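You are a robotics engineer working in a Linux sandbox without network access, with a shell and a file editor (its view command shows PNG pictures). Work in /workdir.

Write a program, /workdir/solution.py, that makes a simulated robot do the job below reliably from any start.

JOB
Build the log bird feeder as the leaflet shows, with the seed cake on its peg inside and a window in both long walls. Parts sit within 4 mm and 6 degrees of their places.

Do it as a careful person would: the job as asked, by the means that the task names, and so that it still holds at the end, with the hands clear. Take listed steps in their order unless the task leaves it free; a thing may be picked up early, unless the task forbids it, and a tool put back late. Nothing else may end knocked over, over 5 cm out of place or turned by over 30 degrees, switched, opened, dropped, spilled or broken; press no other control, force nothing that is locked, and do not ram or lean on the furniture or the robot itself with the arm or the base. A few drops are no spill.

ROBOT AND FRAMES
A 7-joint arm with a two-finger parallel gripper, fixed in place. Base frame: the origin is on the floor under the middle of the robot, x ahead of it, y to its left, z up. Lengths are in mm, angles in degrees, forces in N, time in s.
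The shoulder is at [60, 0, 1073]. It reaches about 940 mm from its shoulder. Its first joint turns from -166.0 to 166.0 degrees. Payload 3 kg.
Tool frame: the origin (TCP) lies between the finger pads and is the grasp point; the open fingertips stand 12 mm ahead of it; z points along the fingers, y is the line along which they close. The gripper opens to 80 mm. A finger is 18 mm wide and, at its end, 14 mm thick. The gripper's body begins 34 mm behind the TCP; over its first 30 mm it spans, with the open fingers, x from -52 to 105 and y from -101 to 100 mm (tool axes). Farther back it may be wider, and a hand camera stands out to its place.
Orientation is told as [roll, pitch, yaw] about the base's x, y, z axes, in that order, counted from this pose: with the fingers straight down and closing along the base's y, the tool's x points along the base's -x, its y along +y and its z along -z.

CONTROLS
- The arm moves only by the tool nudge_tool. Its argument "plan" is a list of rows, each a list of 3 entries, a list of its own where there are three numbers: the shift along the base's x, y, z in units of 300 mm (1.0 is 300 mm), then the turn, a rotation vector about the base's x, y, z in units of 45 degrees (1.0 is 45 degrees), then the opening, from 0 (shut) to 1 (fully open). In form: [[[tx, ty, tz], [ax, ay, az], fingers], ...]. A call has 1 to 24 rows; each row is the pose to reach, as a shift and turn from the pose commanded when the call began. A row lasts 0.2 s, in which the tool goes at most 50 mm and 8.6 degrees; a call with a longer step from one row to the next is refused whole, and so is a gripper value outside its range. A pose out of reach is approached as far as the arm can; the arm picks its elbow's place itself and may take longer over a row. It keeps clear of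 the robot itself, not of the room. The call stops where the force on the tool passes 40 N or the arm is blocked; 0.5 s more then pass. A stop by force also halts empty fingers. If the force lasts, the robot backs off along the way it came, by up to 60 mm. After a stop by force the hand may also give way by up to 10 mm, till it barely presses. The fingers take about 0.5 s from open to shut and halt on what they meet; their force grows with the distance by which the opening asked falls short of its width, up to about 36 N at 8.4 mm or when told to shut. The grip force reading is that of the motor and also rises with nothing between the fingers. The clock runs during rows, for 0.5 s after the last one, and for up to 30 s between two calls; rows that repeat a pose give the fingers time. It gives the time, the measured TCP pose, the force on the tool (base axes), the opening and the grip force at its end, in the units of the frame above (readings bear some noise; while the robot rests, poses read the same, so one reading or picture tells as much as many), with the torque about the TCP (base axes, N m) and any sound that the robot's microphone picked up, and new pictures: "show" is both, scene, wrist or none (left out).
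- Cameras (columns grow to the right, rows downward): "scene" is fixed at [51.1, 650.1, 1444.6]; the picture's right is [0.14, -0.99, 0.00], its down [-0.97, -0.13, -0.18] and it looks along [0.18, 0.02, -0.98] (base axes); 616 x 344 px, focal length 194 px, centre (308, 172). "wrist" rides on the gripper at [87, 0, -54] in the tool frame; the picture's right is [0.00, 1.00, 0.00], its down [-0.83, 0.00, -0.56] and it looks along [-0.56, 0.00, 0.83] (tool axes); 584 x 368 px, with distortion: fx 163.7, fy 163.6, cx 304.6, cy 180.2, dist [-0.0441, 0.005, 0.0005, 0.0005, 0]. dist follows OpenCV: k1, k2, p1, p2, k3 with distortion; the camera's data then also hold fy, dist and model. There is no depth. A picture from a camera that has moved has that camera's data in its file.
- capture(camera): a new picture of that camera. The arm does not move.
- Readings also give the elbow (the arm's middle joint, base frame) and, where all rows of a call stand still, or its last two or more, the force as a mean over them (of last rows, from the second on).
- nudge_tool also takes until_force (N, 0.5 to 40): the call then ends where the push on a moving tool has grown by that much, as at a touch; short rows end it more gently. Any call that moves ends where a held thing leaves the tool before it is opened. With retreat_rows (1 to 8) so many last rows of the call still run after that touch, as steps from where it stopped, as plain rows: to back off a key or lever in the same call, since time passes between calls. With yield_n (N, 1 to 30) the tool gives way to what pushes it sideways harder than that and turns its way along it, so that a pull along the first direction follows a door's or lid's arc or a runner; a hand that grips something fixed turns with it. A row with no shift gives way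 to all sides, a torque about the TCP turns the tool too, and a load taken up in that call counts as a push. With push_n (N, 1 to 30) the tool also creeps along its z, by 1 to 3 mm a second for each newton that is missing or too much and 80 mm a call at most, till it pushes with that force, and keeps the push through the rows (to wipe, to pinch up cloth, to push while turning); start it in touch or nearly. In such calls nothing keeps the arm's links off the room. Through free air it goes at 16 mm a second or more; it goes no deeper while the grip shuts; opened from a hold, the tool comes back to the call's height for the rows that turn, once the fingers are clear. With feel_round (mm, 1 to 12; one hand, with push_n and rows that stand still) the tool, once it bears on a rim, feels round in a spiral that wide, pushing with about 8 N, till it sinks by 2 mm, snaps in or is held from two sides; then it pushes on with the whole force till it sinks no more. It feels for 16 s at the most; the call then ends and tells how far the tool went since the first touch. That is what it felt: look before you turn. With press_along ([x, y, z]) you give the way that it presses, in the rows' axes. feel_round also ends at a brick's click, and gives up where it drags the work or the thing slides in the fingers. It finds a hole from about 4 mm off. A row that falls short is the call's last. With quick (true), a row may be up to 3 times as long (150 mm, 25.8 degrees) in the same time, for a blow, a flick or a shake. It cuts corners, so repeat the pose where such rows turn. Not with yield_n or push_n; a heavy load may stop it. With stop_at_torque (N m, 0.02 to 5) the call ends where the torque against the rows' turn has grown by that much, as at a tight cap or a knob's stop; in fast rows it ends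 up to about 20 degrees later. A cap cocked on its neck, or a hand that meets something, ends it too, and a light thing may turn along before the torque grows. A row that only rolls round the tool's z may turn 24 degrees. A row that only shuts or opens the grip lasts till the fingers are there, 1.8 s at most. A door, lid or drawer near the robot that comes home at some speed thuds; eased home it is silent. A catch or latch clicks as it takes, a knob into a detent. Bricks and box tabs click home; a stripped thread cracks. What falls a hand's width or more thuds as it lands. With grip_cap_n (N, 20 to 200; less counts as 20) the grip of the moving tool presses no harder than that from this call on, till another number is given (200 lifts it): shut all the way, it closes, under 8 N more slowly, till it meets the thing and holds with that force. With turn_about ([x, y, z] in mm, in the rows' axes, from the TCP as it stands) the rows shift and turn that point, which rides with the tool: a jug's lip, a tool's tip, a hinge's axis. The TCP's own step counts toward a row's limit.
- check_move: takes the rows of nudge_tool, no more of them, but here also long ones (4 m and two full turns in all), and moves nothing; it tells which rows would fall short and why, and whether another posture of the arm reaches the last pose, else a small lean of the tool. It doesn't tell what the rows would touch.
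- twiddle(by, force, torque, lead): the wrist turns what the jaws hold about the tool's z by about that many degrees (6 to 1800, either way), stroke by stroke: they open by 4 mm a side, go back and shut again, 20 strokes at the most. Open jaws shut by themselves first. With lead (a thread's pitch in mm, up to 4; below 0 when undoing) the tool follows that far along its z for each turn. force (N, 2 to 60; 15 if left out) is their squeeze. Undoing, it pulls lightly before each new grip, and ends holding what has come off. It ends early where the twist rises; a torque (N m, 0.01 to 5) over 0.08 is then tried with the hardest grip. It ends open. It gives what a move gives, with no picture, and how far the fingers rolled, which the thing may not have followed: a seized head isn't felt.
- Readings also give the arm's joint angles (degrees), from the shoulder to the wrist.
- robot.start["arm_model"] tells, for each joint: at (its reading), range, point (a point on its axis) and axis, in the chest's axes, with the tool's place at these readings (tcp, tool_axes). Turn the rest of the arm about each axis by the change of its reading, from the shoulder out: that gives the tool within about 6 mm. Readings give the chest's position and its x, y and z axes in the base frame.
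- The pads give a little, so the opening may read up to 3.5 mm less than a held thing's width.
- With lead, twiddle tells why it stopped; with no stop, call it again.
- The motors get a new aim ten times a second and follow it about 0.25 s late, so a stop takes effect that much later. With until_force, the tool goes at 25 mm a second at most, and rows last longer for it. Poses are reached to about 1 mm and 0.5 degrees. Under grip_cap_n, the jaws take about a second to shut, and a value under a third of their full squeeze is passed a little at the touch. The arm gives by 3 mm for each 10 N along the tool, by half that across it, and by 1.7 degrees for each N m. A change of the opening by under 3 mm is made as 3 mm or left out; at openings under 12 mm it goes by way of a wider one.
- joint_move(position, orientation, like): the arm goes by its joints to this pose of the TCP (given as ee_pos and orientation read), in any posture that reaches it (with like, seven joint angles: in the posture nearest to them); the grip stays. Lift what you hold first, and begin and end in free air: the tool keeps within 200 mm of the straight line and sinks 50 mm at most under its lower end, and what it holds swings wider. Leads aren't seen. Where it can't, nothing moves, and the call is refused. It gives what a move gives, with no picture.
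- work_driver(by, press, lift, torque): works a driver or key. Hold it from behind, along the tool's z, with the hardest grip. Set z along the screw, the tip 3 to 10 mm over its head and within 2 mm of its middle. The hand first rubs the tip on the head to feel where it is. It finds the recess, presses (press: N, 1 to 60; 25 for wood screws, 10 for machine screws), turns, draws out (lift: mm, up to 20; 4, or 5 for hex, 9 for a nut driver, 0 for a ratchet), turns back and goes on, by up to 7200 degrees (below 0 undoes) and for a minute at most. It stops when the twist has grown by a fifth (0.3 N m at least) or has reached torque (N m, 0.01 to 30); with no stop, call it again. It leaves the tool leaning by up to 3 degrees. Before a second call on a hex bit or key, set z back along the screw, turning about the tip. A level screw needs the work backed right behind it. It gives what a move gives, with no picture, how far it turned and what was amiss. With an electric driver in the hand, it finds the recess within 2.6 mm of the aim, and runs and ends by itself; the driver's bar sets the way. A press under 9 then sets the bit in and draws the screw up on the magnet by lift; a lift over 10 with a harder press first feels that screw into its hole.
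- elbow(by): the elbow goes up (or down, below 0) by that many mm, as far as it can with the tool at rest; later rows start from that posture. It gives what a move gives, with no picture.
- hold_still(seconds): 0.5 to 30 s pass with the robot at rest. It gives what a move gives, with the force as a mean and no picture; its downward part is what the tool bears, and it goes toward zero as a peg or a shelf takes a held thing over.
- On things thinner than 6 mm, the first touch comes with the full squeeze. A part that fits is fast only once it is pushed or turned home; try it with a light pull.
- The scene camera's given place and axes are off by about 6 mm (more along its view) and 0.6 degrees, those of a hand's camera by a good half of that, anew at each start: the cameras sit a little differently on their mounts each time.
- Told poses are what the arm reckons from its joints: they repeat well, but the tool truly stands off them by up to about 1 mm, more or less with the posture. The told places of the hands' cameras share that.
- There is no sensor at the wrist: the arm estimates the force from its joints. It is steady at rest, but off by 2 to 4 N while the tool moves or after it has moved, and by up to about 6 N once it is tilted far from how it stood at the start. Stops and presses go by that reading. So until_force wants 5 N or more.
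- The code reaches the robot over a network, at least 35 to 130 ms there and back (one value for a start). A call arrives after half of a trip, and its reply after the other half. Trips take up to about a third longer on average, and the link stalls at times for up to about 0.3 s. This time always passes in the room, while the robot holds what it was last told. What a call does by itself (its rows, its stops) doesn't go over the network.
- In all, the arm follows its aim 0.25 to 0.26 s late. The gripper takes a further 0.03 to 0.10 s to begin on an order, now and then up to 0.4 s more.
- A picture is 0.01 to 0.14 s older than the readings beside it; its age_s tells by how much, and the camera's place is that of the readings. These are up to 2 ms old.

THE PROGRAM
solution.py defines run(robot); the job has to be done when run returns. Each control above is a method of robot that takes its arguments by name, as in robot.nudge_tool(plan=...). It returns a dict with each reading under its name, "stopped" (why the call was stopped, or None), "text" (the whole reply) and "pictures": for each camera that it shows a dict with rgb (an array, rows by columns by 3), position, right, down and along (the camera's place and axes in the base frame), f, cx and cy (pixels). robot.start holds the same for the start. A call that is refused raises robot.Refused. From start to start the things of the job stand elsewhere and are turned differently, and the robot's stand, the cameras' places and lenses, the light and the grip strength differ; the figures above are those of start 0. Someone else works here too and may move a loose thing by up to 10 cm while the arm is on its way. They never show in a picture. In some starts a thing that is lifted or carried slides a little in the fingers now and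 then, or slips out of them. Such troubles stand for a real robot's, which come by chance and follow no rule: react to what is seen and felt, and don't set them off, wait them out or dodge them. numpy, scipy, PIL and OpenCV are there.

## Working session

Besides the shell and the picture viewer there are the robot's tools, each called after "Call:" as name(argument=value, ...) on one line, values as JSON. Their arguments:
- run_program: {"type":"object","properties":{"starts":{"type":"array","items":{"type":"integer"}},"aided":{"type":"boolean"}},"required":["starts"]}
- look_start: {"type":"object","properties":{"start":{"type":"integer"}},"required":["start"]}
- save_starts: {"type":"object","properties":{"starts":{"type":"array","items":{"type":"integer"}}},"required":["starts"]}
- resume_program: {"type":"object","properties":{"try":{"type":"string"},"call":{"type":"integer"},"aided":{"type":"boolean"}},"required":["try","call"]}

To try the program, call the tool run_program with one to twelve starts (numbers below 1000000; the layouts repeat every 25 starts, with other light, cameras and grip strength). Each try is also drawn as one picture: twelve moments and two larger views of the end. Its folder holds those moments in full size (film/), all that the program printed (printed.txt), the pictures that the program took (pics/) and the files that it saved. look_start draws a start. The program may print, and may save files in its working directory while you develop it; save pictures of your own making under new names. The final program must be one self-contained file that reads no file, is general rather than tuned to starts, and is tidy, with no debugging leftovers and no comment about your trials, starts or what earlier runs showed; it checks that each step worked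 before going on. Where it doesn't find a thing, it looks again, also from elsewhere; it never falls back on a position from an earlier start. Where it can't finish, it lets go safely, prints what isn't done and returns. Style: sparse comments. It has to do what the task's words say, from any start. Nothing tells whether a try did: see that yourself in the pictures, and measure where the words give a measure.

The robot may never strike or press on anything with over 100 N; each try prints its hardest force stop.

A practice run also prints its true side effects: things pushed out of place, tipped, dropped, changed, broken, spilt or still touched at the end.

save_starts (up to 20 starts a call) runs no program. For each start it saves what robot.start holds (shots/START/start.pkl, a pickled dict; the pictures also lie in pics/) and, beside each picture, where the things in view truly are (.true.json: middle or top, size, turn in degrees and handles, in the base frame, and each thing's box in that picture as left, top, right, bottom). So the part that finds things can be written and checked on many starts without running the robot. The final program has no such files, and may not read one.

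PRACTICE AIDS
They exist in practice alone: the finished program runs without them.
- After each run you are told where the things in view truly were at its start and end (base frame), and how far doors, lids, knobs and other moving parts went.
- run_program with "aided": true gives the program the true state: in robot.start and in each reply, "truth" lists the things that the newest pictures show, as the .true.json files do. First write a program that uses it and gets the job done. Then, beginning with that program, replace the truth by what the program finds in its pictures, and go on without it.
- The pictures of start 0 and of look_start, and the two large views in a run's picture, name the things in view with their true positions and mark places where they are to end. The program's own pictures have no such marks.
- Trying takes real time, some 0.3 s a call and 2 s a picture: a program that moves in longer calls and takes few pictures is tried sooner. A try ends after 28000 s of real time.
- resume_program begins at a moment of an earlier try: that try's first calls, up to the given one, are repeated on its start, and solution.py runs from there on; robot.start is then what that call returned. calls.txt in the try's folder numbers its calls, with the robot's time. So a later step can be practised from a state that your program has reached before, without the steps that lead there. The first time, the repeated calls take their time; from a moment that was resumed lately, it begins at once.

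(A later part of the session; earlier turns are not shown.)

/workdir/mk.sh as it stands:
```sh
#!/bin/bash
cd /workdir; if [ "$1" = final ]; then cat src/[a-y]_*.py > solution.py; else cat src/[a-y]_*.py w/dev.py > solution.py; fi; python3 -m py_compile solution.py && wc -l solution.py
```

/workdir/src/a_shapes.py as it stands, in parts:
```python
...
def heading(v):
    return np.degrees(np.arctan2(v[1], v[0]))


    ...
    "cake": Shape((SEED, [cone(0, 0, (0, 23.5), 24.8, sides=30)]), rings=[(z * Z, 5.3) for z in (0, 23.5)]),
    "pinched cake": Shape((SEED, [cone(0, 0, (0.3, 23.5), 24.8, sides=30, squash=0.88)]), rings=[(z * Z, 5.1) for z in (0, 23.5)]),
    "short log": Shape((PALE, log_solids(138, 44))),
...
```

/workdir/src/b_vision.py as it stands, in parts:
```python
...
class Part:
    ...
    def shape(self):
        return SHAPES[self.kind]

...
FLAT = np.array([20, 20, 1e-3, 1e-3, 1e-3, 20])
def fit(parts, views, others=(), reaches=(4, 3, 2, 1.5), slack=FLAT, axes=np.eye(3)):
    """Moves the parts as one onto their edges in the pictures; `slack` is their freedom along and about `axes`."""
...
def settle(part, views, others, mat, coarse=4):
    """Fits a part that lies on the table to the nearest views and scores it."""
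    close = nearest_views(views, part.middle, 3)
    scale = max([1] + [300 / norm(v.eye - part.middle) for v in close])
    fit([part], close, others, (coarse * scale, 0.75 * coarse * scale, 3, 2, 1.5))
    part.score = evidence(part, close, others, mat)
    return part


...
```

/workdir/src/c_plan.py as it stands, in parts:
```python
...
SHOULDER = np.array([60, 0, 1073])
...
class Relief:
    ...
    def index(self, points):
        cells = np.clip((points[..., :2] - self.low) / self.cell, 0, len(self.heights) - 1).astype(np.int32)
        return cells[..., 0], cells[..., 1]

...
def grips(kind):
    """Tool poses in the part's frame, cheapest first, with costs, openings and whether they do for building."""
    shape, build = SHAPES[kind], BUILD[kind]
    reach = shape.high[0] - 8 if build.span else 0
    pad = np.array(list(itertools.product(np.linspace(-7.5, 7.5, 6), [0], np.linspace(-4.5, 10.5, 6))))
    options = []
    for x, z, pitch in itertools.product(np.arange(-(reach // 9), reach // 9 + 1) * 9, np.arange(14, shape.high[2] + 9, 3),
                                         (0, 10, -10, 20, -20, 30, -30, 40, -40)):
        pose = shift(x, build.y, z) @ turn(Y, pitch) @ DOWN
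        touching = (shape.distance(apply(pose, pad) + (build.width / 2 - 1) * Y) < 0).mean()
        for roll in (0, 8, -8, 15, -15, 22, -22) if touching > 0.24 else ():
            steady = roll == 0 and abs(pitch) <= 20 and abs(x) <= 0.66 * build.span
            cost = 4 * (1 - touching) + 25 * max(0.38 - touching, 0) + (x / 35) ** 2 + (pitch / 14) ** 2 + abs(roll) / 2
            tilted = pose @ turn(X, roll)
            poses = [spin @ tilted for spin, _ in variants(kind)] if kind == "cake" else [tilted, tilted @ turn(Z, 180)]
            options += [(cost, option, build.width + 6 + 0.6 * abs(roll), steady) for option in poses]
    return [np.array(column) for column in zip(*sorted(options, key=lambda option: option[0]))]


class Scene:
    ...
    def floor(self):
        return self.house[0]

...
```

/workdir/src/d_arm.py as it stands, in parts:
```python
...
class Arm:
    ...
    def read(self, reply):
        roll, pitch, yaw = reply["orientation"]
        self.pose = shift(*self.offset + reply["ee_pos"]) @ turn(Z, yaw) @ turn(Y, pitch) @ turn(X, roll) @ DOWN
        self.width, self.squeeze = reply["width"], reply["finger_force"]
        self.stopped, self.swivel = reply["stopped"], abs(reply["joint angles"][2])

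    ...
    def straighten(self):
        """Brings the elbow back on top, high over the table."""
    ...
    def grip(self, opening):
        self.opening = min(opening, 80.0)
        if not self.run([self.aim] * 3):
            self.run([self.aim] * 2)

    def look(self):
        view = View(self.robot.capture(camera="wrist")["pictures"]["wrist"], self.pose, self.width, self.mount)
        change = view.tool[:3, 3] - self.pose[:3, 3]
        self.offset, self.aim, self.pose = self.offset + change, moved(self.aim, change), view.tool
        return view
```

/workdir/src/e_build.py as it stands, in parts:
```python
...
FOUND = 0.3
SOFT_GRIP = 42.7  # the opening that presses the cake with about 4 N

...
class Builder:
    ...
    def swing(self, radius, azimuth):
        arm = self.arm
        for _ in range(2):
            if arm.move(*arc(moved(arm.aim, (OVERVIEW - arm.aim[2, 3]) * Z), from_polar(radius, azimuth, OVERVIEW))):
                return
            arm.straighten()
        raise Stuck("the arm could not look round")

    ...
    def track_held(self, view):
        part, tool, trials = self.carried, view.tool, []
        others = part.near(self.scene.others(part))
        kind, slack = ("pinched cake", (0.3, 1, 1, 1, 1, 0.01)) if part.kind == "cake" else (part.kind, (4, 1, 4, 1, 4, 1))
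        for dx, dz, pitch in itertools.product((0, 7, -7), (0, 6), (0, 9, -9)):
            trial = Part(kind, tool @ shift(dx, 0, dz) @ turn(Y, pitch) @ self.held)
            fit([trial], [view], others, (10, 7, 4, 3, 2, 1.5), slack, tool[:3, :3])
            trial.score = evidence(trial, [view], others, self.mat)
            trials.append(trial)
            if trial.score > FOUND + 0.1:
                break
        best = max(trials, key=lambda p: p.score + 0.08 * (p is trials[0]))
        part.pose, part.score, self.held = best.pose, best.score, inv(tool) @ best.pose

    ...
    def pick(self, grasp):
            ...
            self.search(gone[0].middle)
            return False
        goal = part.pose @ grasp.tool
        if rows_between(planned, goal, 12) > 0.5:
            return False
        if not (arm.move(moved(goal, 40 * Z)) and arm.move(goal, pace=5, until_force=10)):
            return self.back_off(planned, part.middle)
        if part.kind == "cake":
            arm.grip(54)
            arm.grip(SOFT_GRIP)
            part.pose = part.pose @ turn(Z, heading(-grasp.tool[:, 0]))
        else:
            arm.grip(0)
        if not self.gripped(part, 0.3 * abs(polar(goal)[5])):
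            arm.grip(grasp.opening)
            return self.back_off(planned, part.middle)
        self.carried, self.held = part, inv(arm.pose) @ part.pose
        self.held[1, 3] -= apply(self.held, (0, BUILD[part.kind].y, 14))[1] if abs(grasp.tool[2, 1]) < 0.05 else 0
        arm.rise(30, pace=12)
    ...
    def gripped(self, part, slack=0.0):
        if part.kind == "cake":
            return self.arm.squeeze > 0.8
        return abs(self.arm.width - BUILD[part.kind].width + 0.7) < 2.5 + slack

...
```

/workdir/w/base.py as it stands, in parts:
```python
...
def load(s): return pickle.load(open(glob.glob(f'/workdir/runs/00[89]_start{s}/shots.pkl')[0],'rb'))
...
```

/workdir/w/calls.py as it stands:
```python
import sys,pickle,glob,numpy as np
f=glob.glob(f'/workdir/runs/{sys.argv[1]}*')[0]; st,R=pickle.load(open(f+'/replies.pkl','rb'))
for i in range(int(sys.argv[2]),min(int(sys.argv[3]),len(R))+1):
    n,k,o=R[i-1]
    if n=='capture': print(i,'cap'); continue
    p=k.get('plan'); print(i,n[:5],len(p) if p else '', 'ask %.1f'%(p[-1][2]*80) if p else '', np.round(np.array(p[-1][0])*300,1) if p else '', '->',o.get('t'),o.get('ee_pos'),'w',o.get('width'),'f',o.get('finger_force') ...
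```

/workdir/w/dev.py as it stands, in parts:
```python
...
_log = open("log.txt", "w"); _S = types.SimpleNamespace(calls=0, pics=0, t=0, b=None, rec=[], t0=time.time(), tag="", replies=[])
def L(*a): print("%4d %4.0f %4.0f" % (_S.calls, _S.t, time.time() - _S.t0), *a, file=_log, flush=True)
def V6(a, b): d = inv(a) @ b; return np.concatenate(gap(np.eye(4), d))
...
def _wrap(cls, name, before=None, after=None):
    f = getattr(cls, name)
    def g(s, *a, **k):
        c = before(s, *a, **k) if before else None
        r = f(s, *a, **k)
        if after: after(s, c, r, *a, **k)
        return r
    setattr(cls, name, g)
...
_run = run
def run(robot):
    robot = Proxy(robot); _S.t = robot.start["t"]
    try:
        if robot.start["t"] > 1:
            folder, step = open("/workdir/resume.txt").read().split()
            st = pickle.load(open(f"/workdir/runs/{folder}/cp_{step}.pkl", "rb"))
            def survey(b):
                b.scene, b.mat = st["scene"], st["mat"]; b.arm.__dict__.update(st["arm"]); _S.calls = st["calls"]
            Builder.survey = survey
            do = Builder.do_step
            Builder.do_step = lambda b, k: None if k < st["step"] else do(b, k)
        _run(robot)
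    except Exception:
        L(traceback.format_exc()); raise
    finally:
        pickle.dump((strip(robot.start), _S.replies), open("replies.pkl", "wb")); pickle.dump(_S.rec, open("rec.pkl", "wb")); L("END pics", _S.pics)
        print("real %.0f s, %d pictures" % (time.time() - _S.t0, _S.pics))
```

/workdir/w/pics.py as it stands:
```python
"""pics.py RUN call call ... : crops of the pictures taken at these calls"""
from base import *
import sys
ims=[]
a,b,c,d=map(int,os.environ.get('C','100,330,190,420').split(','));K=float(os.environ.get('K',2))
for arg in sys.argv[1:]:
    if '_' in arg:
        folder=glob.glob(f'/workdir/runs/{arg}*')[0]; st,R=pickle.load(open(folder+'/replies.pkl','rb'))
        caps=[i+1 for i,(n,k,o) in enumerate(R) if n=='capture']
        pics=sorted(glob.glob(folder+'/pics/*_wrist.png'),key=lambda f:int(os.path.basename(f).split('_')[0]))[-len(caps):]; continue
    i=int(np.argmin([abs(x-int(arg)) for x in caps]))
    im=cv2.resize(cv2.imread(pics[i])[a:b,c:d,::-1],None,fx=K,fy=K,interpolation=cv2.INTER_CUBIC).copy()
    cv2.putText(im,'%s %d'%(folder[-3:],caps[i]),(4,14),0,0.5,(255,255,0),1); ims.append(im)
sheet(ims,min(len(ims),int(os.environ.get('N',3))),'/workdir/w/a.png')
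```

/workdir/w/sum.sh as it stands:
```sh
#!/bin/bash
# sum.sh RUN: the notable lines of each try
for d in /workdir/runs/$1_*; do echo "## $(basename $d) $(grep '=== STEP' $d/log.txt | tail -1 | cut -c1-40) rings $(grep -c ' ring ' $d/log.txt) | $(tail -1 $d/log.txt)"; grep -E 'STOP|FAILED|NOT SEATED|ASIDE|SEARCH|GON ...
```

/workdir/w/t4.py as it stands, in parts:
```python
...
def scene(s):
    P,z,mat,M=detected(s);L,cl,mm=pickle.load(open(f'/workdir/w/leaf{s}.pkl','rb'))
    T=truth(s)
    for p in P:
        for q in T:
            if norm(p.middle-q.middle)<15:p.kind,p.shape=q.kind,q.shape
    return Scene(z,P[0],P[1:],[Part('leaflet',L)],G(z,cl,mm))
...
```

```bash
cd /workdir; cat w/exp4.py; ls runs | tail -40; ls runs/026_start146; df -h /workdir | tail -1
```

```text
def run(robot):
    import os, pickle, sys, types
    np.set_printoptions(precision=1, suppress=True)
    m = types.ModuleType("sol"); m.__dict__.update(globals()); sys.modules["sol"] = m
    n = int(os.getcwd().split("start")[-1]); out = open("log.txt", "w")
    st = pickle.load(open(f"/workdir/runs/026_start{n}/cp_0.pkl", "rb"))
    b = Builder(robot); b.scene, b.mat = st["scene"], st["mat"]; a = b.arm; a.mount = st["arm"]["mount"]
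    cake = [p for p in b.scene.loose if p.kind == "cake"][0]
    g = b.scene.grasp(cake, b.scene.others(cake)); rng = np.random.default_rng(n)
    combos = list(itertools.product((14.5, 17, 20, 27), (47.5, 45), (0, 1))); rng.shuffle(combos)
    for h, ask, k in combos:
        yaw = rng.uniform(-15, 15)
        T = moved(g.tool, (h - 20) * Z, yaw * Z)
        a.opening = 62; b.travel(moved(cake.pose @ T, 45 * Z)); v = a.look(); p0 = cake.middle; ok = b.still_there(cake, v)
        if not ok:
            print("gone", file=out); b.scene.loose.remove(cake); b.search(p0)
            c = [p for p in b.scene.loose if p.kind == "cake"]
            if not c: break
            cake = c[0]; g = b.scene.grasp(cake, b.scene.others(cake)); continue
        goal = cake.pose @ T; a.opening = 56; a.move(moved(goal, 30 * Z), goal, pace=15)
        def R(poses, w=None):
            a.opening = a.opening if w is None else w; a.move(*poses); return "%.1f/%.1f%s" % (a.width, a.squeeze, "!" if a.stopped else "")
        r = [R([a.aim] * 2, w) for w in ([50.7, ask] if ask > 46 else [51.2, 48.1, ask])] + ["|", R([a.aim])]
        r += ["up", R([moved(goal, 12 * Z), moved(goal, 24 * Z), moved(goal, 60 * Z)])]
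        r += ["shake", R([moved(goal, 60 * Z + d * X) for d in (44, 88, 44, 0)] + [moved(goal, z * Z) for z in (100, 60, 30, 15, 3)])]
        print(n, "h", h, "ask", ask, "yaw %.0f" % heading(goal[:, 0]), "moved %.1f" % norm(p0 - cake.middle), *r, file=out, flush=True)
        a.grip(58)
        a.rise(40)
024_start105
024_start106
024_start107
024_start108
024_start110
024_start111
024_start112
024_start113
025_start101
025_start102
025_start110
025_start111
025_start112
026_start107
026_start113
026_start125
026_start129
026_start130
026_start131
026_start134
026_start141
026_start142
026_start143
026_start144
026_start146
027_start107
027_start130
027_start131
027_start134
027_start141
027_start142
027_start143
027_start144
027_start146
028_start107
028_start130
028_start141
028_start142
028_start143
028_start146
calls.txt
cp_0.pkl
cp_1.pkl
cp_2.pkl
film
film.png
log.txt
pics
printed.txt
rec.pkl
replies.pkl
solution.py
/dev/vda        252G  3.4G   78G   5% /
```

```bash
cd /workdir; ./mk.sh; cd w; H=12 W=170 ./sum.sh 026; cat ../runs/028_start107/log.txt | head -20
```

```text
1528 solution.py
## 026_start107   57   86  240 === STEP 0 cake rings 0 |  110  155  419 END pics 49
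  66  107  283   SLID cake 0.44 [ 3.76  0.22 -6.87  0.05  8.69  0.  ]
  72  115  308   NOT SEATED 0.19 [-0.64  0.75  1.65  0.01 -0.85  0.03]
  74  117  313   there False cake 0.19 [0. 0. 0. 0. 0. 0.]
  74  117  313   SEARCH [(['cake'], 1)] [391.61 480.58 768.57]
  92  134  364   SEARCHED [] missing [(['cake'], 1)]
  92  134  364   PICK FAILED 79.9
  92  134  364   SEARCH [(['cake'], 1)] [383.78 468.12 757.42]
 110  155  419   SEARCHED [] missing [(['cake'], 1)]
## 026_start113  276  419  864 === STEP 9 roof half rings 2 |  308  465  963 END pics 79
  63  106  242 STOP stopped in row 2: the held thing left the tool [481.0, 245.9, 761.5] [0.5, 2.3, 1.2] 41.6
  67  111  257   SLID cake 0.37 [-0.02  0.24 -0.76 -0.3   0.17  0.01]
## 026_start125  316  468 1077 === STEP 9 roof half rings 5 |  349  525 1239 END pics 93
  55   90  242   SEARCH [(['notch-up log', 'notch-down log', 'gable'], 1)] [407.1  504.22 757.47]
  73  115  304   SEARCHED [('gable', array([253.72, 643.86, 764.76]), 0.43, array([-0., -0.,  1.]))] missing []
  79  128  326 STOP stopped in row 3: the held thing left the tool [406.5, 289.4, 760.9] [-0.1, 0.5, 1.0] 41.0
  83  134  347   SLID cake 0.22 [ 0.09  0.01  0.58  0.08 -0.17  0.  ]
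 154  241  597   there False short log 0.57 [0. 0. 0. 0. 0. 0.]
 154  241  597   SEARCH [(['short log'], 1)] [127.13 504.95 752.22]
 156  242  601   SEARCHED [('short log', array([189.27, 456.59, 752.22]), 0.75, array([-0., -0.,  1.]))] missing []
 156  242  601   PICK FAILED 79.7
 250  381  867   SET ASIDE
## 026_start129  171  262  686 === STEP 4 notch-down log rings 0 |  229  336  830 END pics 72
  64  105  283 STOP stopped in row 3: the held thing left the tool [436.2, 321.9, 760.4] [2.2, 1.0, 3.9] 42.5
  67  109  294   SEARCH [(['cake'], 1)] [433.94 320.49 821.38]
  69  111  300   SEARCHED [('cake', array([436.95, 320.61, 751.98]), 0.72, array([0., 0., 1.]))] missing []
  69  111  300   PICK FAILED 79.9
  75  119  318 STOP stopped in row 3: the held thing left the tool [437.9, 321.9, 759.6] [1.5, -0.5, 3.1] 41.4
  79  126  344   SLID cake 0.08 [ 0.04 -0.28  0.33 -0.01 -0.01 -0.  ]
 137  214  584   SLID notch-up log 0.35 [-0.27  0.37 -1.13  0.06  2.34 -0.39]
 151  233  632   SLID short log 0.33 [ 0.59  0.14 -1.53 -0.16 -1.53 -0.4 ]
 192  293  748 STOP stopped in row 9: the held thing left the tool [277.7, 562.6, 853.7] [0.8, 2.0, -0.6] 0.0
 192  293  748   TRAVEL FAILED [616.89  58.55 836.    41.59  -0.2   -0.3 ] [602.05  68.85 853.7   29.45  -0.3   -0.4 ] [66.3, 27.0, 2.6, 116.1, -2.4, 36.6, -27.8] []
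 193  293  748   SEARCH [(['notch-up log', 'notch-down log', 'gable'], 1)] [281.11 535.59 882.98]
 211  312  785   SEARCHED [] missing [(['notch-up log', 'notch-down log', 'gable'], 1)]
## 026_start130  123  193  499 === STEP 2 notch-up log rings 2 |  157  238  610 END pics 57
  57   90  243   SEARCH [(['notch-up log', 'notch-down log', 'gable'], 1)] [374.93 475.56 757.72]
  75  116  306   SEARCHED [] missing [(['notch-up log', 'notch-down log', 'gable'], 1)]
  81  131  333 STOP stopped in row 3: the held thing left the tool [557.7, 230.8, 761.3] [-0.8, 0.1, 0.0] 39.4
  85  139  362   SLID cake 0.42 [-0.16  0.14 -8.8  -0.07  0.2  -0.  ]
  86  140  366 STOP stopped in row 1: the held thing left the tool [360.3, 482.0, 808.0] [-0.6, 0.8, 0.9] 42.7
 139  218  567   SEARCH [(['notch-up log', 'notch-down log', 'gable'], 1)] [375.66 477.11 757.64]
 157  238  610   SEARCHED [] missing [(['notch-up log', 'notch-down log', 'gable'], 1)]
## 026_start131   67  102  276 === STEP 0 cake rings 0 |  115  163  420 END pics 52
  74  118  304 STOP stopped in row 2: the held thing left the tool [484.7, 269.7, 760.4] [-1.0, 0.6, -0.4] 42.8
  76  121  312   BACK OFF [-0.85 -1.44 -0.34 -0.   -0.1  -3.38] 71.6
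  79  124  319   there False cake 0.64 [0. 0. 0. 0. 0. 0.]
  79  124  319   GONE [('cake', array([485.37, 269.83, 751.76]))]
  79  124  319   SEARCH [(['cake'], 1)] [485.37 269.83 751.76]
  97  143  372   SEARCHED [] missing [(['cake'], 1)]
  97  143  372   PICK FAILED 79.6
  97  143  372   SEARCH [(['cake'], 1)] [374.49 346.13 757.26]
 115  163  420   SEARCHED [] missing [(['cake'], 1)]
## 026_start134  251  373  909 === STEP 7 gable rings 3 |  267  392  957 END pics 73
  57   98  263   PICK FAILED 72.0
  59  100  269   PICK FAILED 72.0
  61  102  274   PICK FAILED 72.0
  67  109  289 STOP stopped in row 2: the held thing left the tool [323.5, 269.0, 761.4] [-0.4, -1.5, 0.7] 42.6
  71  115  309   SLID cake 0.20 [-0.03 -0.05  0.14  0.28  0.51 -0.01]
  99  154  417   SLID short log 0.35 [-0.08  0.08  0.35  0.17  0.06  0.14]
 160  246  644   SLID short log 0.26 [-0.04  0.04  0.02  0.01 -0.19 -0.04]
 215  327  805   SET ASIDE
 231  345  847   SLID short log 0.32 [ 0.19  0.01  0.3   0.01 -0.1  -0.17]
 265  390  953   SEARCH [] [497.05 475.65 758.65]
 267  392  957   SEARCHED [] missing []
## 026_start141   53   86  218 === STEP 0 cake rings 2 |  114  177  417 END pics 47
  60  104  246 STOP stopped in row 2: the held thing left the tool [498.2, 203.0, 760.2] [0.2, 0.7, 0.0] 41.2
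  65  113  272   SLID cake 0.35 [ 3.86  0.04 -5.33 -0.17  8.92 -0.03]
  68  119  287 STOP stopped in row 7: the held thing left the tool [395.4, 320.5, 783.8] [-1.9, 1.0, 0.1] 43.0
  69  121  292 STOP stopped in row 4: the held thing left the tool [394.9, 319.4, 783.4] [-1.1, 0.9, -0.1] 42.9
  74  126  306   NOT SEATED 0.12 [-0.57  1.42  6.71 -0.1  -0.1  -0.  ]
  78  133  319   there False cake 0.12 [0. 0. 0. 0. 0. 0.]
  78  133  319   SEARCH [(['cake'], 1)] [389.18 318.05 772.96]
  96  155  368   SEARCHED [] missing [(['cake'], 1)]
  96  155  368   PICK FAILED 80.0
  96  155  368   SEARCH [(['cake'], 1)] [401.07 327.66 756.75]
 114  177  417   SEARCHED [] missing [(['cake'], 1)]
## 026_start142  304  466  996 === STEP 9 roof half rings 4 |  336  518 1114 END pics 86
  61  105  258 STOP stopped in row 3: the held thing left the tool [318.2, 243.0, 761.5] [-1.7, 2.7, -0.7] 43.5
  65  110  273   SLID cake 0.45 [ 3.79  0.13 -5.74  0.11  8.69 -0.01]
  69  117  293 STOP stopped in row 1: the held thing left the tool [454.0, 447.1, 782.3] [0.2, 4.0, 0.0] 43.2
 226  357  759   SET ASIDE
 240  372  787   SET ASIDE
## 026_start143  341  509 1164 === STEP 9 roof half rings 4 |  371  555 1286 END pics 97
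  55   86  231   SEARCH [(['notch-up log', 'notch-down log', 'gable'], 1)] [421.92 525.25 756.94]
  59   97  254   SEARCHED [('notch-down log', array([198.6 , 717.85, 751.69]), 0.63, array([-0.,  0.,  1.]))] missing []
  65  110  276 STOP stopped in row 3: the held thing left the tool [213.9, 341.0, 759.4] [-0.2, -1.1, 1.5] 40.9
  69  115  292   SLID cake 0.40 [ 3.86 -0.3  -6.25  0.02  8.84 -0.02]
  75  124  316   NOT SEATED 0.52 [ 2.12  0.02 -0.86 -0.13  2.53  0.01]
  81  131  332 STOP stopped in row 3: the held thing left the tool [416.9, 513.6, 774.1] [-0.5, -1.4, 1.4] 41.5
  85  135  343   SLID cake 0.34 [ 0.42 -0.05  0.72 -0.44 -1.21  0.  ]
 121  190  477   there False notch-down log 0.33 [0. 0. 0. 0. 0. 0.]
 121  190  477   GONE [('notch-down log', array([130.47, 816.32, 751.69]))]
 121  190  477   SEARCH [(['notch-up log', 'notch-down log', 'gable'], 1)] [130.47 816.32 751.69]
 123  192  483   SEARCHED [('notch-up log', array([128.71, 820.62, 751.69]), 0.76, array([-0.,  0.,  1.]))] missing []
 123  192  483   PICK FAILED 80.0
## 026_start144  259  391  882 === STEP 7 gable rings 12 |  327  500 1176 END pics 83
  62  106  271   SLID cake 0.35 [-0.02  0.61  0.07 -0.24  0.91 -0.01]
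 164  255  614   SET ASIDE
 224  346  789 STOP stopped in row 10: the held thing left the tool [355.6, 654.6, 851.9] [0.7, 1.1, 1.7] 0.0
 224  346  789   TRAVEL FAILED [645.51  50.78 844.69  -9.2  -10.2    0.1 ] [717.15  65.68 851.25 -28.08 -10.1    0.6 ] [71.8, 41.3, -6.3, 94.3, -0.6, 35.5, 30.1] []
 225  346  790   SEARCH [(['short log'], 1)] [369.89 664.86 883.37]
 227  348  793   SEARCHED [('short log', array([319.46, 711.07, 751.8 ]), 0.74, array([-0.,  0.,  1.]))] missing []
 229  349  797   there False short log 0.74 [0. 0. 0. 0. 0. 0.]
 229  349  797   SEARCH [(['short log'], 1)] [319.46 711.07 751.8 ]
 231  351  800   SEARCHED [('short log', array([377.86, 773.38, 751.8 ]), 0.64, array([-0.,  0.,  1.]))] missing []
 231  351  800   PICK FAILED 80.0
 275  414  949   NOT SEATED 0.15 [ 0.35  0.14 -1.39  0.49  0.11  0.26]
 279  419  957   there False gable 0.15 [0. 0. 0. 0. 0. 0.]
## 026_start146  122  188  468 === STEP 2 notch-up log rings 3 |  179  266  603 END pics 66
  53   84  226   SEARCH [(['notch-up log', 'notch-down log', 'gable'], 1)] [494.15 442.01 756.41]
  71  110  288   SEARCHED [('gable', array([431.75, 635.53, 763.7 ]), 0.64, array([-0.,  0.,  1.]))] missing []
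  73  116  300   PICK FAILED 72.0
  79  124  316 STOP stopped in row 3: the held thing left the tool [703.4, 46.4, 758.5] [1.2, 0.4, 0.0] 41.6
  83  130  334   SLID cake 0.39 [ 3.94  0.31 -6.74  0.09  8.66  0.03]
  88  139  359 STOP stopped in row 2: the held thing left the tool [498.5, 450.0, 788.3] [-0.2, 1.1, -0.4] 43.3
 140  216  523   there False notch-up log 0.75 [0. 0. 0. 0. 0. 0.]
 140  216  523   SEARCH [(['notch-up log', 'notch-down log', 'gable'], 1)] [219.02 837.54 751.16]
 161  240  563   SEARCHED [] missing [(['notch-up log', 'notch-down log', 'gable'], 1)]
 161  240  563   PICK FAILED 79.6
 161  240  563   SEARCH [(['notch-up log', 'notch-down log', 'gable'], 1)] [492.63 442.12 756.4 ]
 179  266  603   SEARCHED [('notch-down log', array([-63.73, 780.13, 751.16]), 0.5, array([-0.,  0.,  1.]))] missing []
107 h 14.5 ask 45 yaw 175 moved 0.4 51.0/0.1 48.2/0.7 44.7/0.0! | 45.1/1.7 up 45.1/1.4 shake 45.1/1.5
107 h 17 ask 45 yaw 174 moved 0.8 51.1/0.2 48.4/1.1 45.1/1.2! | 45.4/2.0 up 45.4/2.3 shake 45.4/1.7
107 h 20 ask 47.5 yaw 168 moved 0.2 50.3/0.1 48.0/2.3 | 48.2/1.8 up 48.2/1.9 shake 48.2/2.5
107 h 27 ask 47.5 yaw 171 moved 0.4 51.1/0.0 47.5/1.8 | 47.5/0.6 up 47.5/0.9 shake 47.5/0.6
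107 h 17 ask 45 yaw -175 moved 1.4 51.4/0.0 46.9/1.5 44.7/1.7! | 44.7/2.2 up 44.7/2.1 shake 44.7/2.0
107 h 27 ask 45 yaw -167 moved 0.3 51.7/0.0 47.7/1.2 44.4/1.4! | 44.4/2.0 up 44.5/1.7 shake 44.4/1.8
107 h 20 ask 45 yaw 171 moved 0.7 51.4/0.1 48.4/0.1 44.9/2.4 | 45.2/3.1! up 44.9/2.0! shake 44.9/1.8
107 h 20 ask 45 yaw 167 moved 0.0 51.0/0.0 48.7/2.8 44.9/2.8! | 44.7/2.8 up 44.7/3.2 shake 44.2/2.0
107 h 14.5 ask 47.5 yaw 159 moved 0.5 50.3/0.0 47.7/1.1 | 47.7/0.8 up 47.6/1.1! shake 47.7/1.1
107 h 14.5 ask 45 yaw -176 moved 0.2 51.7/0.1 47.9/0.4 44.7/1.7! | 44.7/2.3 up 44.7/1.7 shake 44.7/1.9
107 h 27 ask 47.5 yaw 165 moved 0.7 50.5/0.0 47.7/1.1 | 47.7/1.2 up 47.5/1.1 shake 47.6/1.2
107 h 14.5 ask 47.5 yaw -175 moved 0.8 50.4/0.2 47.7/0.2 | 47.6/1.0! up 47.7/1.0 shake 47.6/0.7
107 h 17 ask 47.5 yaw 172 moved 0.4 50.5/0.0 46.1/1.7 | 45.9/1.2 up 45.9/1.4 shake 45.9/1.4
107 h 20 ask 47.5 yaw 162 moved 0.6 51.0/0.0 47.5/0.1! | 48.4/2.6 up 48.2/2.3 shake 48.4/2.8
107 h 17 ask 47.5 yaw 178 moved 0.8 50.3/0.1 47.6/1.2! | 47.6/0.7 up 47.5/0.4 shake 47.5/0.7
107 h 27 ask 45 yaw -177 moved 0.8 51.5/0.0 46.8/1.9 44.4/2.4! | 44.4/2.3 up 44.4/1.3 shake 44.4/1.8
```

```bash
cd /workdir; python3 - <<'E'
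import re
def sub(f,a,b,n=1):
    s=open(f).read(); assert s.count(a)>=1,(f,a); open(f,'w').write(s.replace(a,b) if n==0 else s.replace(a,b,n))
open('/workdir/w/ed.py','w').write('''def sub(f,a,b):
    f='/workdir/'+{'a':'src/a_shapes.py','b':'src/b_vision.py','c':'src/c_plan.py','d':'src/d_arm.py','e':'src/e_build.py'}.get(f,f)
    s=open(f).read(); assert s.count(a)==1,(f,s.count(a),a); open(f,'w').write(s.replace(a,b))
def between(f,a,b,new):
    f='/workdir/'+{'a':'src/a_shapes.py','b':'src/b_vision.py','c':'src/c_plan.py','d':'src/d_arm.py','e':'src/e_build.py'}.get(f,f)
    s=open(f).read(); assert s.count(a)==1,(f,s.count(a),a); i=s.index(a); j=s.index(b,i+1) if b else len(s); open(f,'w').write(s[:i]+new+s[j:])
''')
E
mkdir -p bak; cp -r src bak/src_ctx5
cd w; python3 - <<'E'
from ed import *
sub('a','sides=30, squash=0.88)','sides=30, squash=0.955)')
sub('b','''    fit([part], close, others, (coarse * scale, 0.75 * coarse * scale, 3, 2, 1.5))
''','''    fit([part], close, others, (coarse * scale, 0.75 * coarse * scale, 3, 2, 1.5), (*FLAT[:5], 1e-3) if part.kind == "cake" else FLAT)
''')
sub('c','''    for x, z, pitch in itertools.product(np.arange(-(reach // 9), reach // 9 + 1) * 9, np.arange(14, shape.high[2] + 9, 3),
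''','''    heights = [17] if kind == "cake" else np.arange(14, shape.high[2] + 9, 3)
    for x, z, pitch in itertools.product(np.arange(-(reach // 9), reach // 9 + 1) * 9, heights,
''')
sub('e','''SOFT_GRIP = 42.7  # the opening that presses the cake with about 4 N''','''SOFT_GRIP = (56, 50.7, 47.5)  # openings that ease the fingers onto the cake, to about 2 N''')
sub('e','''            arm.grip(54)
            arm.grip(SOFT_GRIP)
''','''            for opening in SOFT_GRIP:
                arm.grip(opening)
''')
sub('e','''            return self.arm.squeeze > 0.8''','''            return self.arm.width > 44.5 and self.arm.squeeze < 6''')
sub('e','''        for dx, dz, pitch in itertools.product((0, 7, -7), (0, 6), (0, 9, -9)):''','''        for dx, dz, pitch in itertools.product((0, 7, -7), (0, 6), (0, 9, -9)) if part.kind != "cake" else [(0, 0, 0)]:''')
sub('w/dev.py','''        _run(robot)
''','''        elif "skip" in OPT:
            st = pickle.load(open(sorted(f for r in OPT["skip"].split(",") for f in glob.glob(f"/workdir/runs/{r}_start{START}/cp_0.pkl"))[-1], "rb"))
            def survey(b):
                b.scene, b.mat, b.arm.mount = st["scene"], st["mat"], st["arm"]["mount"]
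                b.swing(450, heading(b.scene.floor.middle - SHOULDER)); b.arm.straighten(); b.arm.look()
            Builder.survey = survey
        if "until" in OPT:
            do2 = Builder.do_step
            Builder.do_step = lambda b, k: None if k > int(OPT["until"]) else do2(b, k)
        if "exp" in OPT: exec(open("/workdir/w/" + OPT["exp"]).read(), globals())
        _run(robot)
''')
sub('w/dev.py','''def L(*a)''','''OPT = dict(w.split("=") for w in open("/workdir/dev.txt").read().split()); START = os.getcwd().split("start")[-1]
def L(*a)''')
E
cat > /workdir/w/exp5.py <<'E'
_ins0 = Builder.insert
def _insx(b, seat):
    r = _ins0(b, seat); held = b.held; b.track_held(b.arm.look()); L("   force", b.arm.squeeze); b.held = held; return r
Builder.insert = _insx
_wrap(Builder, "holding", None, lambda b, c, r: L("   holding", r, b.arm.width, b.arm.squeeze))
E
cd /workdir; echo "skip=026 until=0 exp=exp5.py" > dev.txt; ./mk.sh
```

```text
1540 solution.py
```

Call:
run_program(starts=[107,129,130,131,134,141,142,143,144,146])

```text
start 107: the program ran to its end; ended at 29 s after 24 calls; force stops 0; side effects: none; picture: runs/029_start107/film.png
truly, at the start (base frame, mm): 
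truly, at the end (base frame, mm): 
real 70 s, 6 pictures

start 129: the program ran to its end; ended at 38 s after 26 calls; force stops 0; side effects: none; picture: runs/029_start129/film.png
truly, at the start (base frame, mm): feeder floor middle [359.0, 496.0, 758.0], turned 100.0 degrees; seed cake middle [436.0, 322.0, 752.0], turned 129.0 degrees; short log middle [-99.0, 310.0, 752.0], turned -34.0 degrees; short log middle [-145.0, 570.0, 752.0], turned 47.0 degrees; window log middle [-2.0, 735.0, 752.0], turned -82.0 degrees; window log middle [-23.0, 501.0, 752.0], turned 97.0 degrees; short log middle [52.0, 351.0, 752.0], turned 83.0 degrees; short log middle [197.0, 337.0, 752.0], turned 104.0 degrees; window log middle [24.0, 543.0, 752.0], turned 90.0 degrees; window log middle [69.0, 549.0, 752.0], turned 96.0 degrees; short log middle [118.0, 339.0, 752.0], turned 101.0 degrees; short log middle [301.0, 297.0, 752.0], turned 139.0 degrees; gable middle [120.0, 526.0, 764.0], turned -85.0 degrees; roof half middle [544.0, 508.0, 750.0], turned 0.0 degrees; gable middle [202.0, 584.0, 764.0], turned 76.0 degrees; roof half middle [674.0, 584.0, 750.0], turned 176.0 degrees
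truly, at the end (base frame, mm): feeder floor middle [359.0, 496.0, 758.0], turned 100.0 degrees; seed cake middle [344.0, 493.0, 768.0], turned -66.0 degrees; short log middle [-99.0, 310.0, 752.0], turned -34.0 degrees; short log middle [-145.0, 570.0, 752.0], turned 47.0 degrees; window log middle [-2.0, 735.0, 752.0], turned -82.0 degrees; window log middle [-23.0, 501.0, 752.0], turned 97.0 degrees; short log middle [52.0, 351.0, 752.0], turned 83.0 degrees; window log middle [24.0, 543.0, 752.0], turned 90.0 degrees; window log middle [69.0, 549.0, 752.0], turned 96.0 degrees; short log middle [118.0, 339.0, 752.0], turned 101.0 degrees; short log middle [301.0, 297.0, 752.0], turned 139.0 degrees; gable middle [120.0, 526.0, 764.0], turned -85.0 degrees; roof half middle [544.0, 508.0, 750.0], turned 0.0 degrees; gable middle [202.0, 584.0, 764.0], turned 76.0 degrees; roof half middle [674.0, 584.0, 750.0], turned 176.0 degrees; ridge beam middle [650.0, 340.0, 760.0], turned -2.0 degrees
real 90 s, 6 pictures

start 130: the program ran to its end; ended at 34 s after 24 calls; force stops 0; side effects: none; picture: runs/029_start130/film.png
truly, at the start (base frame, mm): 
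truly, at the end (base frame, mm): 
real 82 s, 6 pictures

start 131: the program ran to its end; ended at 198 s after 125 calls; force stops 0; side effects: none; picture: runs/029_start131/film.png
truly, at the start (base frame, mm): 
truly, at the end (base frame, mm): 
Not finished: no cake was found
real 505 s, 36 pictures

start 134: the program ran to its end; ended at 34 s after 28 calls; force stops 0; side effects: none; picture: runs/029_start134/film.png
truly, at the start (base frame, mm): 
truly, at the end (base frame, mm): 
real 84 s, 8 pictures

start 141: the program ran to its end; ended at 39 s after 26 calls; force stops 0; side effects: none; picture: runs/029_start141/film.png
truly, at the start (base frame, mm): 
truly, at the end (base frame, mm): 
real 78 s, 6 pictures

start 142: the program ran to its end; ended at 30 s after 23 calls; force stops 0; side effects: none; picture: runs/029_start142/film.png
truly, at the start (base frame, mm): 
truly, at the end (base frame, mm): 
real 76 s, 6 pictures

start 143: the program ran to its end; ended at 31 s after 24 calls; force stops 0; side effects: none; picture: runs/029_start143/film.png
truly, at the start (base frame, mm): 
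truly, at the end (base frame, mm): 
real 75 s, 6 pictures

start 144: the program ran to its end; ended at 30 s after 24 calls; force stops 0; side effects: none; picture: runs/029_start144/film.png
truly, at the start (base frame, mm): 
truly, at the end (base frame, mm): 
real 71 s, 6 pictures

start 146: the program ran to its end; ended at 32 s after 24 calls; force stops 0; side effects: none; picture: runs/029_start146/film.png
truly, at the start (base frame, mm): 
truly, at the end (base frame, mm): 
real 64 s, 6 pictures
```

```bash
cd /workdir/w; for n in 107 129 130 134 141 142 143 144 146; do echo "# $n"; grep -vE 'straighten|=== |slot|house|END|SLID' ../runs/029_start$n/log.txt | cut -c16-150; done; echo; head -50 ../runs/029_start131/log.txt | cut -c1-170
```

```text
# 107
pick cake [307. 326. 752.] c3.3 x0 z17 p-0 r0 open 72
  there True cake 0.47 [ 0.2 -0.1 -0.  -0.   0.  -0. ]
STOP stopped in row 3: the held thing left the tool; the commanded pose is now the measured one [308.4, 326.5, 757.2] [0.1, 0.6, 0.2] 4
   holding True 46.9 1.0
   holding True 46.9 0.5
  held 0.31 [ 0.09 -0.35  0.08  0.08 -0.1  -0.  ] w 46.9
  insert from [-0.1   0.46 23.56 -0.02 -0.2   0.18]
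     down [ 0.37  0.07 -1.14  0.08 -0.2   0.18] [-1.3, -1.2, 3.8]
  inserted
  held 0.24 [ 0.2   0.08  1.61  0.06 -0.53  0.  ] w 47.0
   force 2.3
  seated 0.54 [ 0.22 -0.01 -0.   -0.   -0.   -0.  ]
# 129
pick cake [435. 320. 752.] c3.3 x0 z17 p-0 r0 open 72
  there True cake 0.60 [-0.01  0.34 -0.    0.    0.    0.  ]
STOP stopped in row 3: the held thing left the tool; the commanded pose is now the measured one [435.2, 322.0, 757.7] [2.0, 0.9, 2.0] 4
   holding True 47.2 2.6
   holding True 47.2 2.9
  held 0.20 [ 0.06  0.2  -0.21  0.2  -0.16 -0.  ] w 47.2
  insert from [-0.04 -0.37 22.8   0.1  -0.16 -0.04]
     down [-0.67 -0.38 -1.6   0.1  -0.16 -0.04] [0.7, -0.3, 5.4]
  inserted
  held 0.04 [ 0.27  0.17  2.16 -0.04 -0.78  0.  ] w 46.8
   force 2.0
  seated 0.44 [ 0.48 -0.28 -0.   -0.   -0.   -0.07]
# 130
pick cake [559. 231. 752.] c3.3 x0 z17 p-0 r0 open 72
  there True cake 0.52 [-0.   -0.21 -0.   -0.    0.   -0.  ]
STOP stopped in row 3: the held thing left the tool; the commanded pose is now the measured one [558.4, 230.5, 758.0] [-1.5, 0.4, 1.5] 
   holding True 46.9 1.1
   holding True 47.5 2.3
  held 0.30 [-0.25  0.32 -3.17 -0.08  0.8   0.01] w 47.5
  insert from [ 0.17 -0.26 23.1   0.22 -0.    0.  ]
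     down [ 0.   -0.15 -2.1   0.22 -0.   -0.1 ] [-0.8, -0.5, 0.9]
  inserted
  held 0.18 [ 0.15  0.23  2.66 -0.01 -0.39 -0.01] w 46.9
   force 1.2
  seated 0.58 [ 1.2  -0.53 -0.   -0.    0.   -0.03]
# 134
pick cake [325. 269. 753.] c3.3 x0 z17 p-0 r0 open 72
  there False cake 0.59 [0. 0. 0. 0. 0. 0.]
  SEARCH [(['cake'], 1)] [325.44 269.16 752.9 ]
  SEARCHED [('cake', array([314.55, 333.27, 752.9 ]), 0.76, array([ 0., -0.,  1.]))] missing []
  PICK FAILED 80.0
pick cake [315. 333. 753.] c3.3 x0 z17 p-0 r0 open 64
  there True cake 0.57 [ 0.07 -0.56 -0.   -0.    0.   -0.  ]
STOP stopped in row 3: the held thing left the tool; the commanded pose is now the measured one [312.9, 332.9, 758.0] [0.8, -1.3, 0.7] 
   holding True 46.8 1.2
   holding True 46.8 0.8
  held 0.18 [-0.01  0.07 -0.36  0.45  0.32 -0.  ] w 46.8
  insert from [-0.18 -0.19 22.32  0.05  0.12 -0.17]
     down [ 0.41 -0.05 -1.08 -0.05  0.02 -0.07] [-0.7, -0.9, 3.1]
  inserted
  held 0.09 [ 0.16  0.01  1.62 -0.03 -0.44  0.01] w 47.0
   force 1.9
  seated 0.47 [ 0.98 -0.23 -0.   -0.    0.   -0.01]
# 141
pick cake [499. 202. 751.] c3.3 x0 z17 p-0 r0 open 72
  there True cake 0.60 [-0.04 -0.1  -0.   -0.    0.   -0.  ]
   holding True 47.5 1.4
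   holding True 47.4 0.7
  held 0.24 [ 0.02  0.1   0.5   0.41  0.19 -0.01] w 47.4
  insert from [ 0.27 -0.24 23.11  0.11  0.19 -0.03]
     down [-0.04 -0.53 -1.69  0.11  0.19 -0.03] [-0.2, 0.0, 2.9]
  inserted
  held 0.14 [ 0.38  0.05  2.52 -0.1  -1.38  0.04] w 47.5
   force 1.7
  seated 0.50 [ 0.98 -0.51 -0.   -0.   -0.   -0.02]
# 142
pick cake [318. 243. 753.] c3.3 x0 z17 p-0 r0 open 72
  there True cake 0.64 [ 0.38  0.44 -0.   -0.    0.   -0.  ]
   holding True 46.9 1.3
   holding True 46.9 1.5
  held 0.30 [ 0.03  0.54 -0.57  0.31 -0.19 -0.01] w 46.9
  insert from [-0.14  0.54 22.24 -0.09  0.11 -0.16]
     down [ 0.22  0.27 -1.36  0.01  0.01 -0.16] [1.2, 1.9, 0.0]
  inserted
  held 0.22 [ 0.23 -0.66  1.6   0.01 -0.73 -0.  ] w 46.9
   force 2.2
  seated 0.66 [ 0.44  0.   -0.   -0.   -0.   -0.01]
# 143
pick cake [213. 341. 751.] c3.3 x0 z17 p0 r0 open 72
  there True cake 0.56 [-0.33  0.26 -0.   -0.    0.   -0.  ]
  there True short log 0.66 [-0.9   1.05  0.   -0.   -0.    0.1 ]
STOP stopped in row 3: the held thing left the tool; the commanded pose is now the measured one [213.6, 341.1, 756.9] [-0.3, -1.3, 1.6]
   holding True 48.0 0.9
   holding True 48.1 1.6
  held 0.30 [-0.1   0.02 -1.02  0.17  0.85  0.  ] w 48.1
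  insert from [-0.38  0.36 22.56 -0.23  0.05  0.06]
     down [ 0.24 -0.12 -0.85 -0.13  0.05  0.06] [-0.5, -1.5, 3.7]
  inserted
  held 0.25 [ 0.14 -0.02  1.15 -0.18 -0.58 -0.  ] w 48.0
   force 1.9
  seated 0.54 [ 0.14  0.39 -0.    0.    0.    0.  ]
# 144
pick cake [538. 286. 752.] c3.3 x0 z17 p-0 r0 open 72
  there True cake 0.53 [ 0.09 -0.28 -0.   -0.    0.   -0.  ]
STOP stopped in row 3: the held thing left the tool; the commanded pose is now the measured one [537.3, 286.7, 757.1] [-0.1, 0.8, 0.6] 
   holding True 47.7 1.4
   holding True 48.2 2.4
  held 0.37 [-0.18  0.74 -2.31 -0.03  1.39 -0.  ] w 48.2
  insert from [ 0.3  -0.06 22.95 -0.13  0.09 -0.28]
     down [ 0.29  0.26 -1.14 -0.13 -0.01 -0.28] [0.7, -0.3, 4.0]
  inserted
  held 0.37 [ 0.13 -0.21  1.44 -0.03 -0.46 -0.  ] w 47.8
   force 1.4
STOP stopped in row 1: the held thing left the tool; the commanded pose is now the measured one [520.9, 468.6, 772.6] [0.5, 0.7, 1.9] 4
  seated 0.62 [ 0.4  -0.45 -0.    0.   -0.    0.06]
# 146
pick cake [703.  45. 751.] c3.3 x0 z17 p-0 r0 open 72
  there True cake 0.51 [-0.13 -0.04 -0.   -0.   -0.   -0.  ]
STOP stopped in row 3: the held thing left the tool; the commanded pose is now the measured one [703.0, 46.4, 756.8] [1.3, -0.7, 0.5] 4
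   holding True 46.6 1.7
   holding True 46.8 1.2
  held 0.35 [ 0.01  0.2  -0.79  0.16  0.2  -0.  ] w 46.8
  insert from [ 0.01  0.23 22.66  0.06  0.1   0.21]
     down [ 0.48  0.41 -2.04  0.16  0.1   0.21] [1.8, -0.2, 0.6]
  inserted
  held 0.38 [ 0.31  0.02  2.87 -0.61 -1.01  0.01] w 46.8
   force 1.5
  seated 0.59 [ 0.48 -0.19 -0.   -0.    0.   -0.06]

   3    4    7   straighten [37.1, -16.7, 10.3, 137.4, 3.0, 59.0, -2.4] [46.4, -16.3, 1.3, 137.4, 0.1, 59.0, 0.0]
   4    4   11 === STEP 0 cake
   4    4   12 pick cake [485. 271. 752.] c3.3 x0 z17 p-0 r0 open 72
   6    7   19   there True cake 0.63 [ 0.26 -0.68 -0.   -0.    0.    0.  ]
  12   15   32    holding True 46.1 1.6
  13   19   41    holding True 46.1 1.4
  14   19   44   held 0.31 [ 0.02  0.3  -0.84  0.44  0.07  0.  ] w 46.1
  14   19   44   SLID cake 0.31 [ 0.02  0.3  -0.84  0.44  0.07  0.  ]
  14   19   44   house [ 0.16  0.26  0.12 -0.   -0.   -0.6 ]
  14   19   44   slot [0. 0. 0. 0. 0. 0.]
  15   20   46   insert from [-0.26 -0.57 23.59  0.34 -0.14 -0.13]
  16   23   52      down [-0.52 -0.69  6.69  0.34 -0.14 -0.13] [-0.9, -0.5, 0.1]
  17   25   57      ring [-0.2   0.29  6.69  0.14 -0.04 -0.13] [-2.4, -1.3, 5.9]
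  18   28   66      ring [ 0.97 -0.72  6.59 -0.16 -0.04 -0.23] [1.0, 0.2, 1.7]
  19   31   74      ring [ 1.7  -0.88  6.59 -0.16  0.16 -0.13] [0.8, -1.1, 2.1]
  20   34   84      ring [ 2.62 -1.13  6.49 -0.06 -0.04 -0.33] [2.6, 0.2, 3.7]
  20   34   84   INSERT FAILED
  21   34   86   held 0.10 [ 0.01 -0.07  0.76 -0.29 -0.03 -0.  ] w 46.4
  21   34   86   SLID cake 0.10 [ 0.01 -0.07  0.76 -0.29 -0.03 -0.  ]
  21   34   86    force 2.6
  22   36   90    holding True 46.1 1.2
  23   36   92   held 0.12 [ 0.06 -0.    1.23  0.07  0.06 -0.02] w 46.1
  23   36   92   SLID cake 0.12 [ 0.06 -0.    1.23  0.07  0.06 -0.02]
  23   36   92   house [ 0.14  0.15 -0.14 -0.   -0.   -0.01]
  23   36   92   slot [0. 0. 0. 0. 0. 0.]
  24   38   94   insert from [-0.08 -0.53 22.72  0.41  0.03  0.15]
  25   40  101      down [-0.02 -0.33  8.22  0.11  0.13  0.05] [-0.5, -0.6, 0.6]
  26   42  106      ring [ 0.36 -0.83  8.02 -0.09  0.13  0.05] [0.1, -1.5, 3.6]
  27   45  114      ring [ 0.68 -1.18  8.02 -0.19  0.13  0.05] [1.5, -1.9, 4.1]
  28   48  123      ring [ 1.32 -1.49  8.02 -0.19  0.13 -0.35] [1.4, -1.7, 3.5]
  29   52  133      ring [ 2.49 -1.3   8.12  0.01  0.23 -0.25] [-0.9, -6.9, 16.8]
  29   52  133   INSERT FAILED
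  30   52  135   held 0.29 [ 0.28 -0.58  3.2   0.53 -1.18 -0.04] w 46.4
  30   52  135   SLID cake 0.29 [ 0.28 -0.58  3.2   0.53 -1.18 -0.04]
  30   52  135    force 1.1
  31   54  140    holding True 46.4 2.1
  32   54  142   held 0.26 [ 0.22 -0.49  3.02  0.92 -1.31 -0.04] w 46.4
  32   54  142   SLID cake 0.26 [ 0.22 -0.49  3.02  0.92 -1.31 -0.04]
  32   54  142   house [ 0.53  0.74 -0.13  0.    0.    0.22]
  32   54  142   slot [0. 0. 0. 0. 0. 0.]
  33   55  145   insert from [ 0.27 -0.06 22.38  0.22 -0.18  0.1 ]
  34   57  152      down [-0.26 -0.41 10.38  0.22 -0.18  0.1 ] [1.6, 0.3, 1.2]
  35   59  157      ring [ 0.46 -0.17 10.28  0.02 -0.19  0.11] [2.5, -1.0, 2.6]
  36   62  165      ring [ 0.83 -1.06 10.48  0.02  0.11 -0.09] [2.3, -2.0, 8.0]
  37   65  174      ring [ 2.06 -0.82 10.38  0.12  0.11  0.  ] [1.9, 0.1, 3.2]
  38   69  184      ring [ 2.62 -0.76 10.28  0.22  0.01 -0.1 ] [-0.3, -3.7, 12.1]
  38   69  184   INSERT FAILED
  39   69  186   held 0.23 [-0.21 -0.19  0.07 -0.56  1.89 -0.04] w 46.4
  39   69  186   SLID cake 0.23 [-0.21 -0.19  0.07 -0.56  1.89 -0.04]
  39   69  186    force 2.3
```

```bash
cd /workdir/w; export OMP_NUM_THREADS=1; python3 calls.py 029_start131 14 30; C=60,330,170,440 K=2 N=3 python3 pics.py 029_start131 6 14 21 23 30 32
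```

```text
14 cap
15 nudge 2 ask 47.5 [  0.2  -0.6 -10.4] -> 19.9 [385.6, 336.7, 797.2] w 46.1 f 1.4 [0.9, -0.2, -1.2] 
16 nudge 13 ask 47.5 [  0.   0. -25.] -> 22.7 [385.8, 336.5, 780.3] w 46.1 f 0.9 [-0.9, -0.5, 0.1] stopped in row 11: the force on the tool chan
17 nudge 8 ask 47.5 [-0.2  0.7 -1.4] -> 24.9 [384.7, 336.5, 780.3] w 46.1 f 0.5 [-2.4, -1.3, 5.9] 
18 nudge 11 ask 47.5 [-0.2  0.6  0. ] -> 27.6 [385.2, 337.9, 780.2] w 46.4 f 1.5 [1.0, 0.2, 1.7] 
19 nudge 13 ask 47.5 [-0.2  0.6  0. ] -> 30.8 [385.1, 338.7, 780.2] w 46.4 f 1.2 [0.8, -1.1, 2.1] 
20 nudge 16 ask 47.5 [-0.2  0.6  0. ] -> 34.5 [385.1, 339.6, 780.1] w 46.4 f 2.6 [2.6, 0.2, 3.7] 
21 cap
22 nudge 7 ask 47.5 [ 0.9 -2.7 24.8] -> 36.5 [384.9, 336.6, 803.6] w 46.1 f 1.2 [0.1, -0.1, -2.4] 
23 cap
24 nudge 2 ask 47.5 [ 0.2 -0.2 -8.6] -> 37.5 [385.8, 336.4, 794.8] w 46.1 f 1.8 [-1.5, 0.4, -1.1] 
25 nudge 13 ask 47.5 [  0.   0. -25.] -> 40.3 [385.5, 336.4, 780.3] w 46.1 f 1.1 [-0.5, -0.6, 0.6] stopped in row 11: the force on the tool chan
26 nudge 8 ask 47.5 [-0.2  0.7 -1.4] -> 42.4 [385.8, 336.9, 780.1] w 46.1 f 1.8 [0.1, -1.5, 3.6] 
27 nudge 11 ask 47.5 [-0.2  0.6  0. ] -> 45.2 [386.0, 337.3, 780.1] w 46.4 f 2.4 [1.5, -1.9, 4.1] 
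28 nudge 13 ask 47.5 [-0.2  0.6  0. ] -> 48.3 [386.1, 338.0, 780.1] w 46.4 f 2.2 [1.4, -1.7, 3.5] 
29 nudge 16 ask 47.5 [-0.2  0.6  0. ] -> 52.1 [385.6, 339.1, 780.2] w 46.4 f 1.1 [-0.9, -6.9, 16.8] 
30 cap
```

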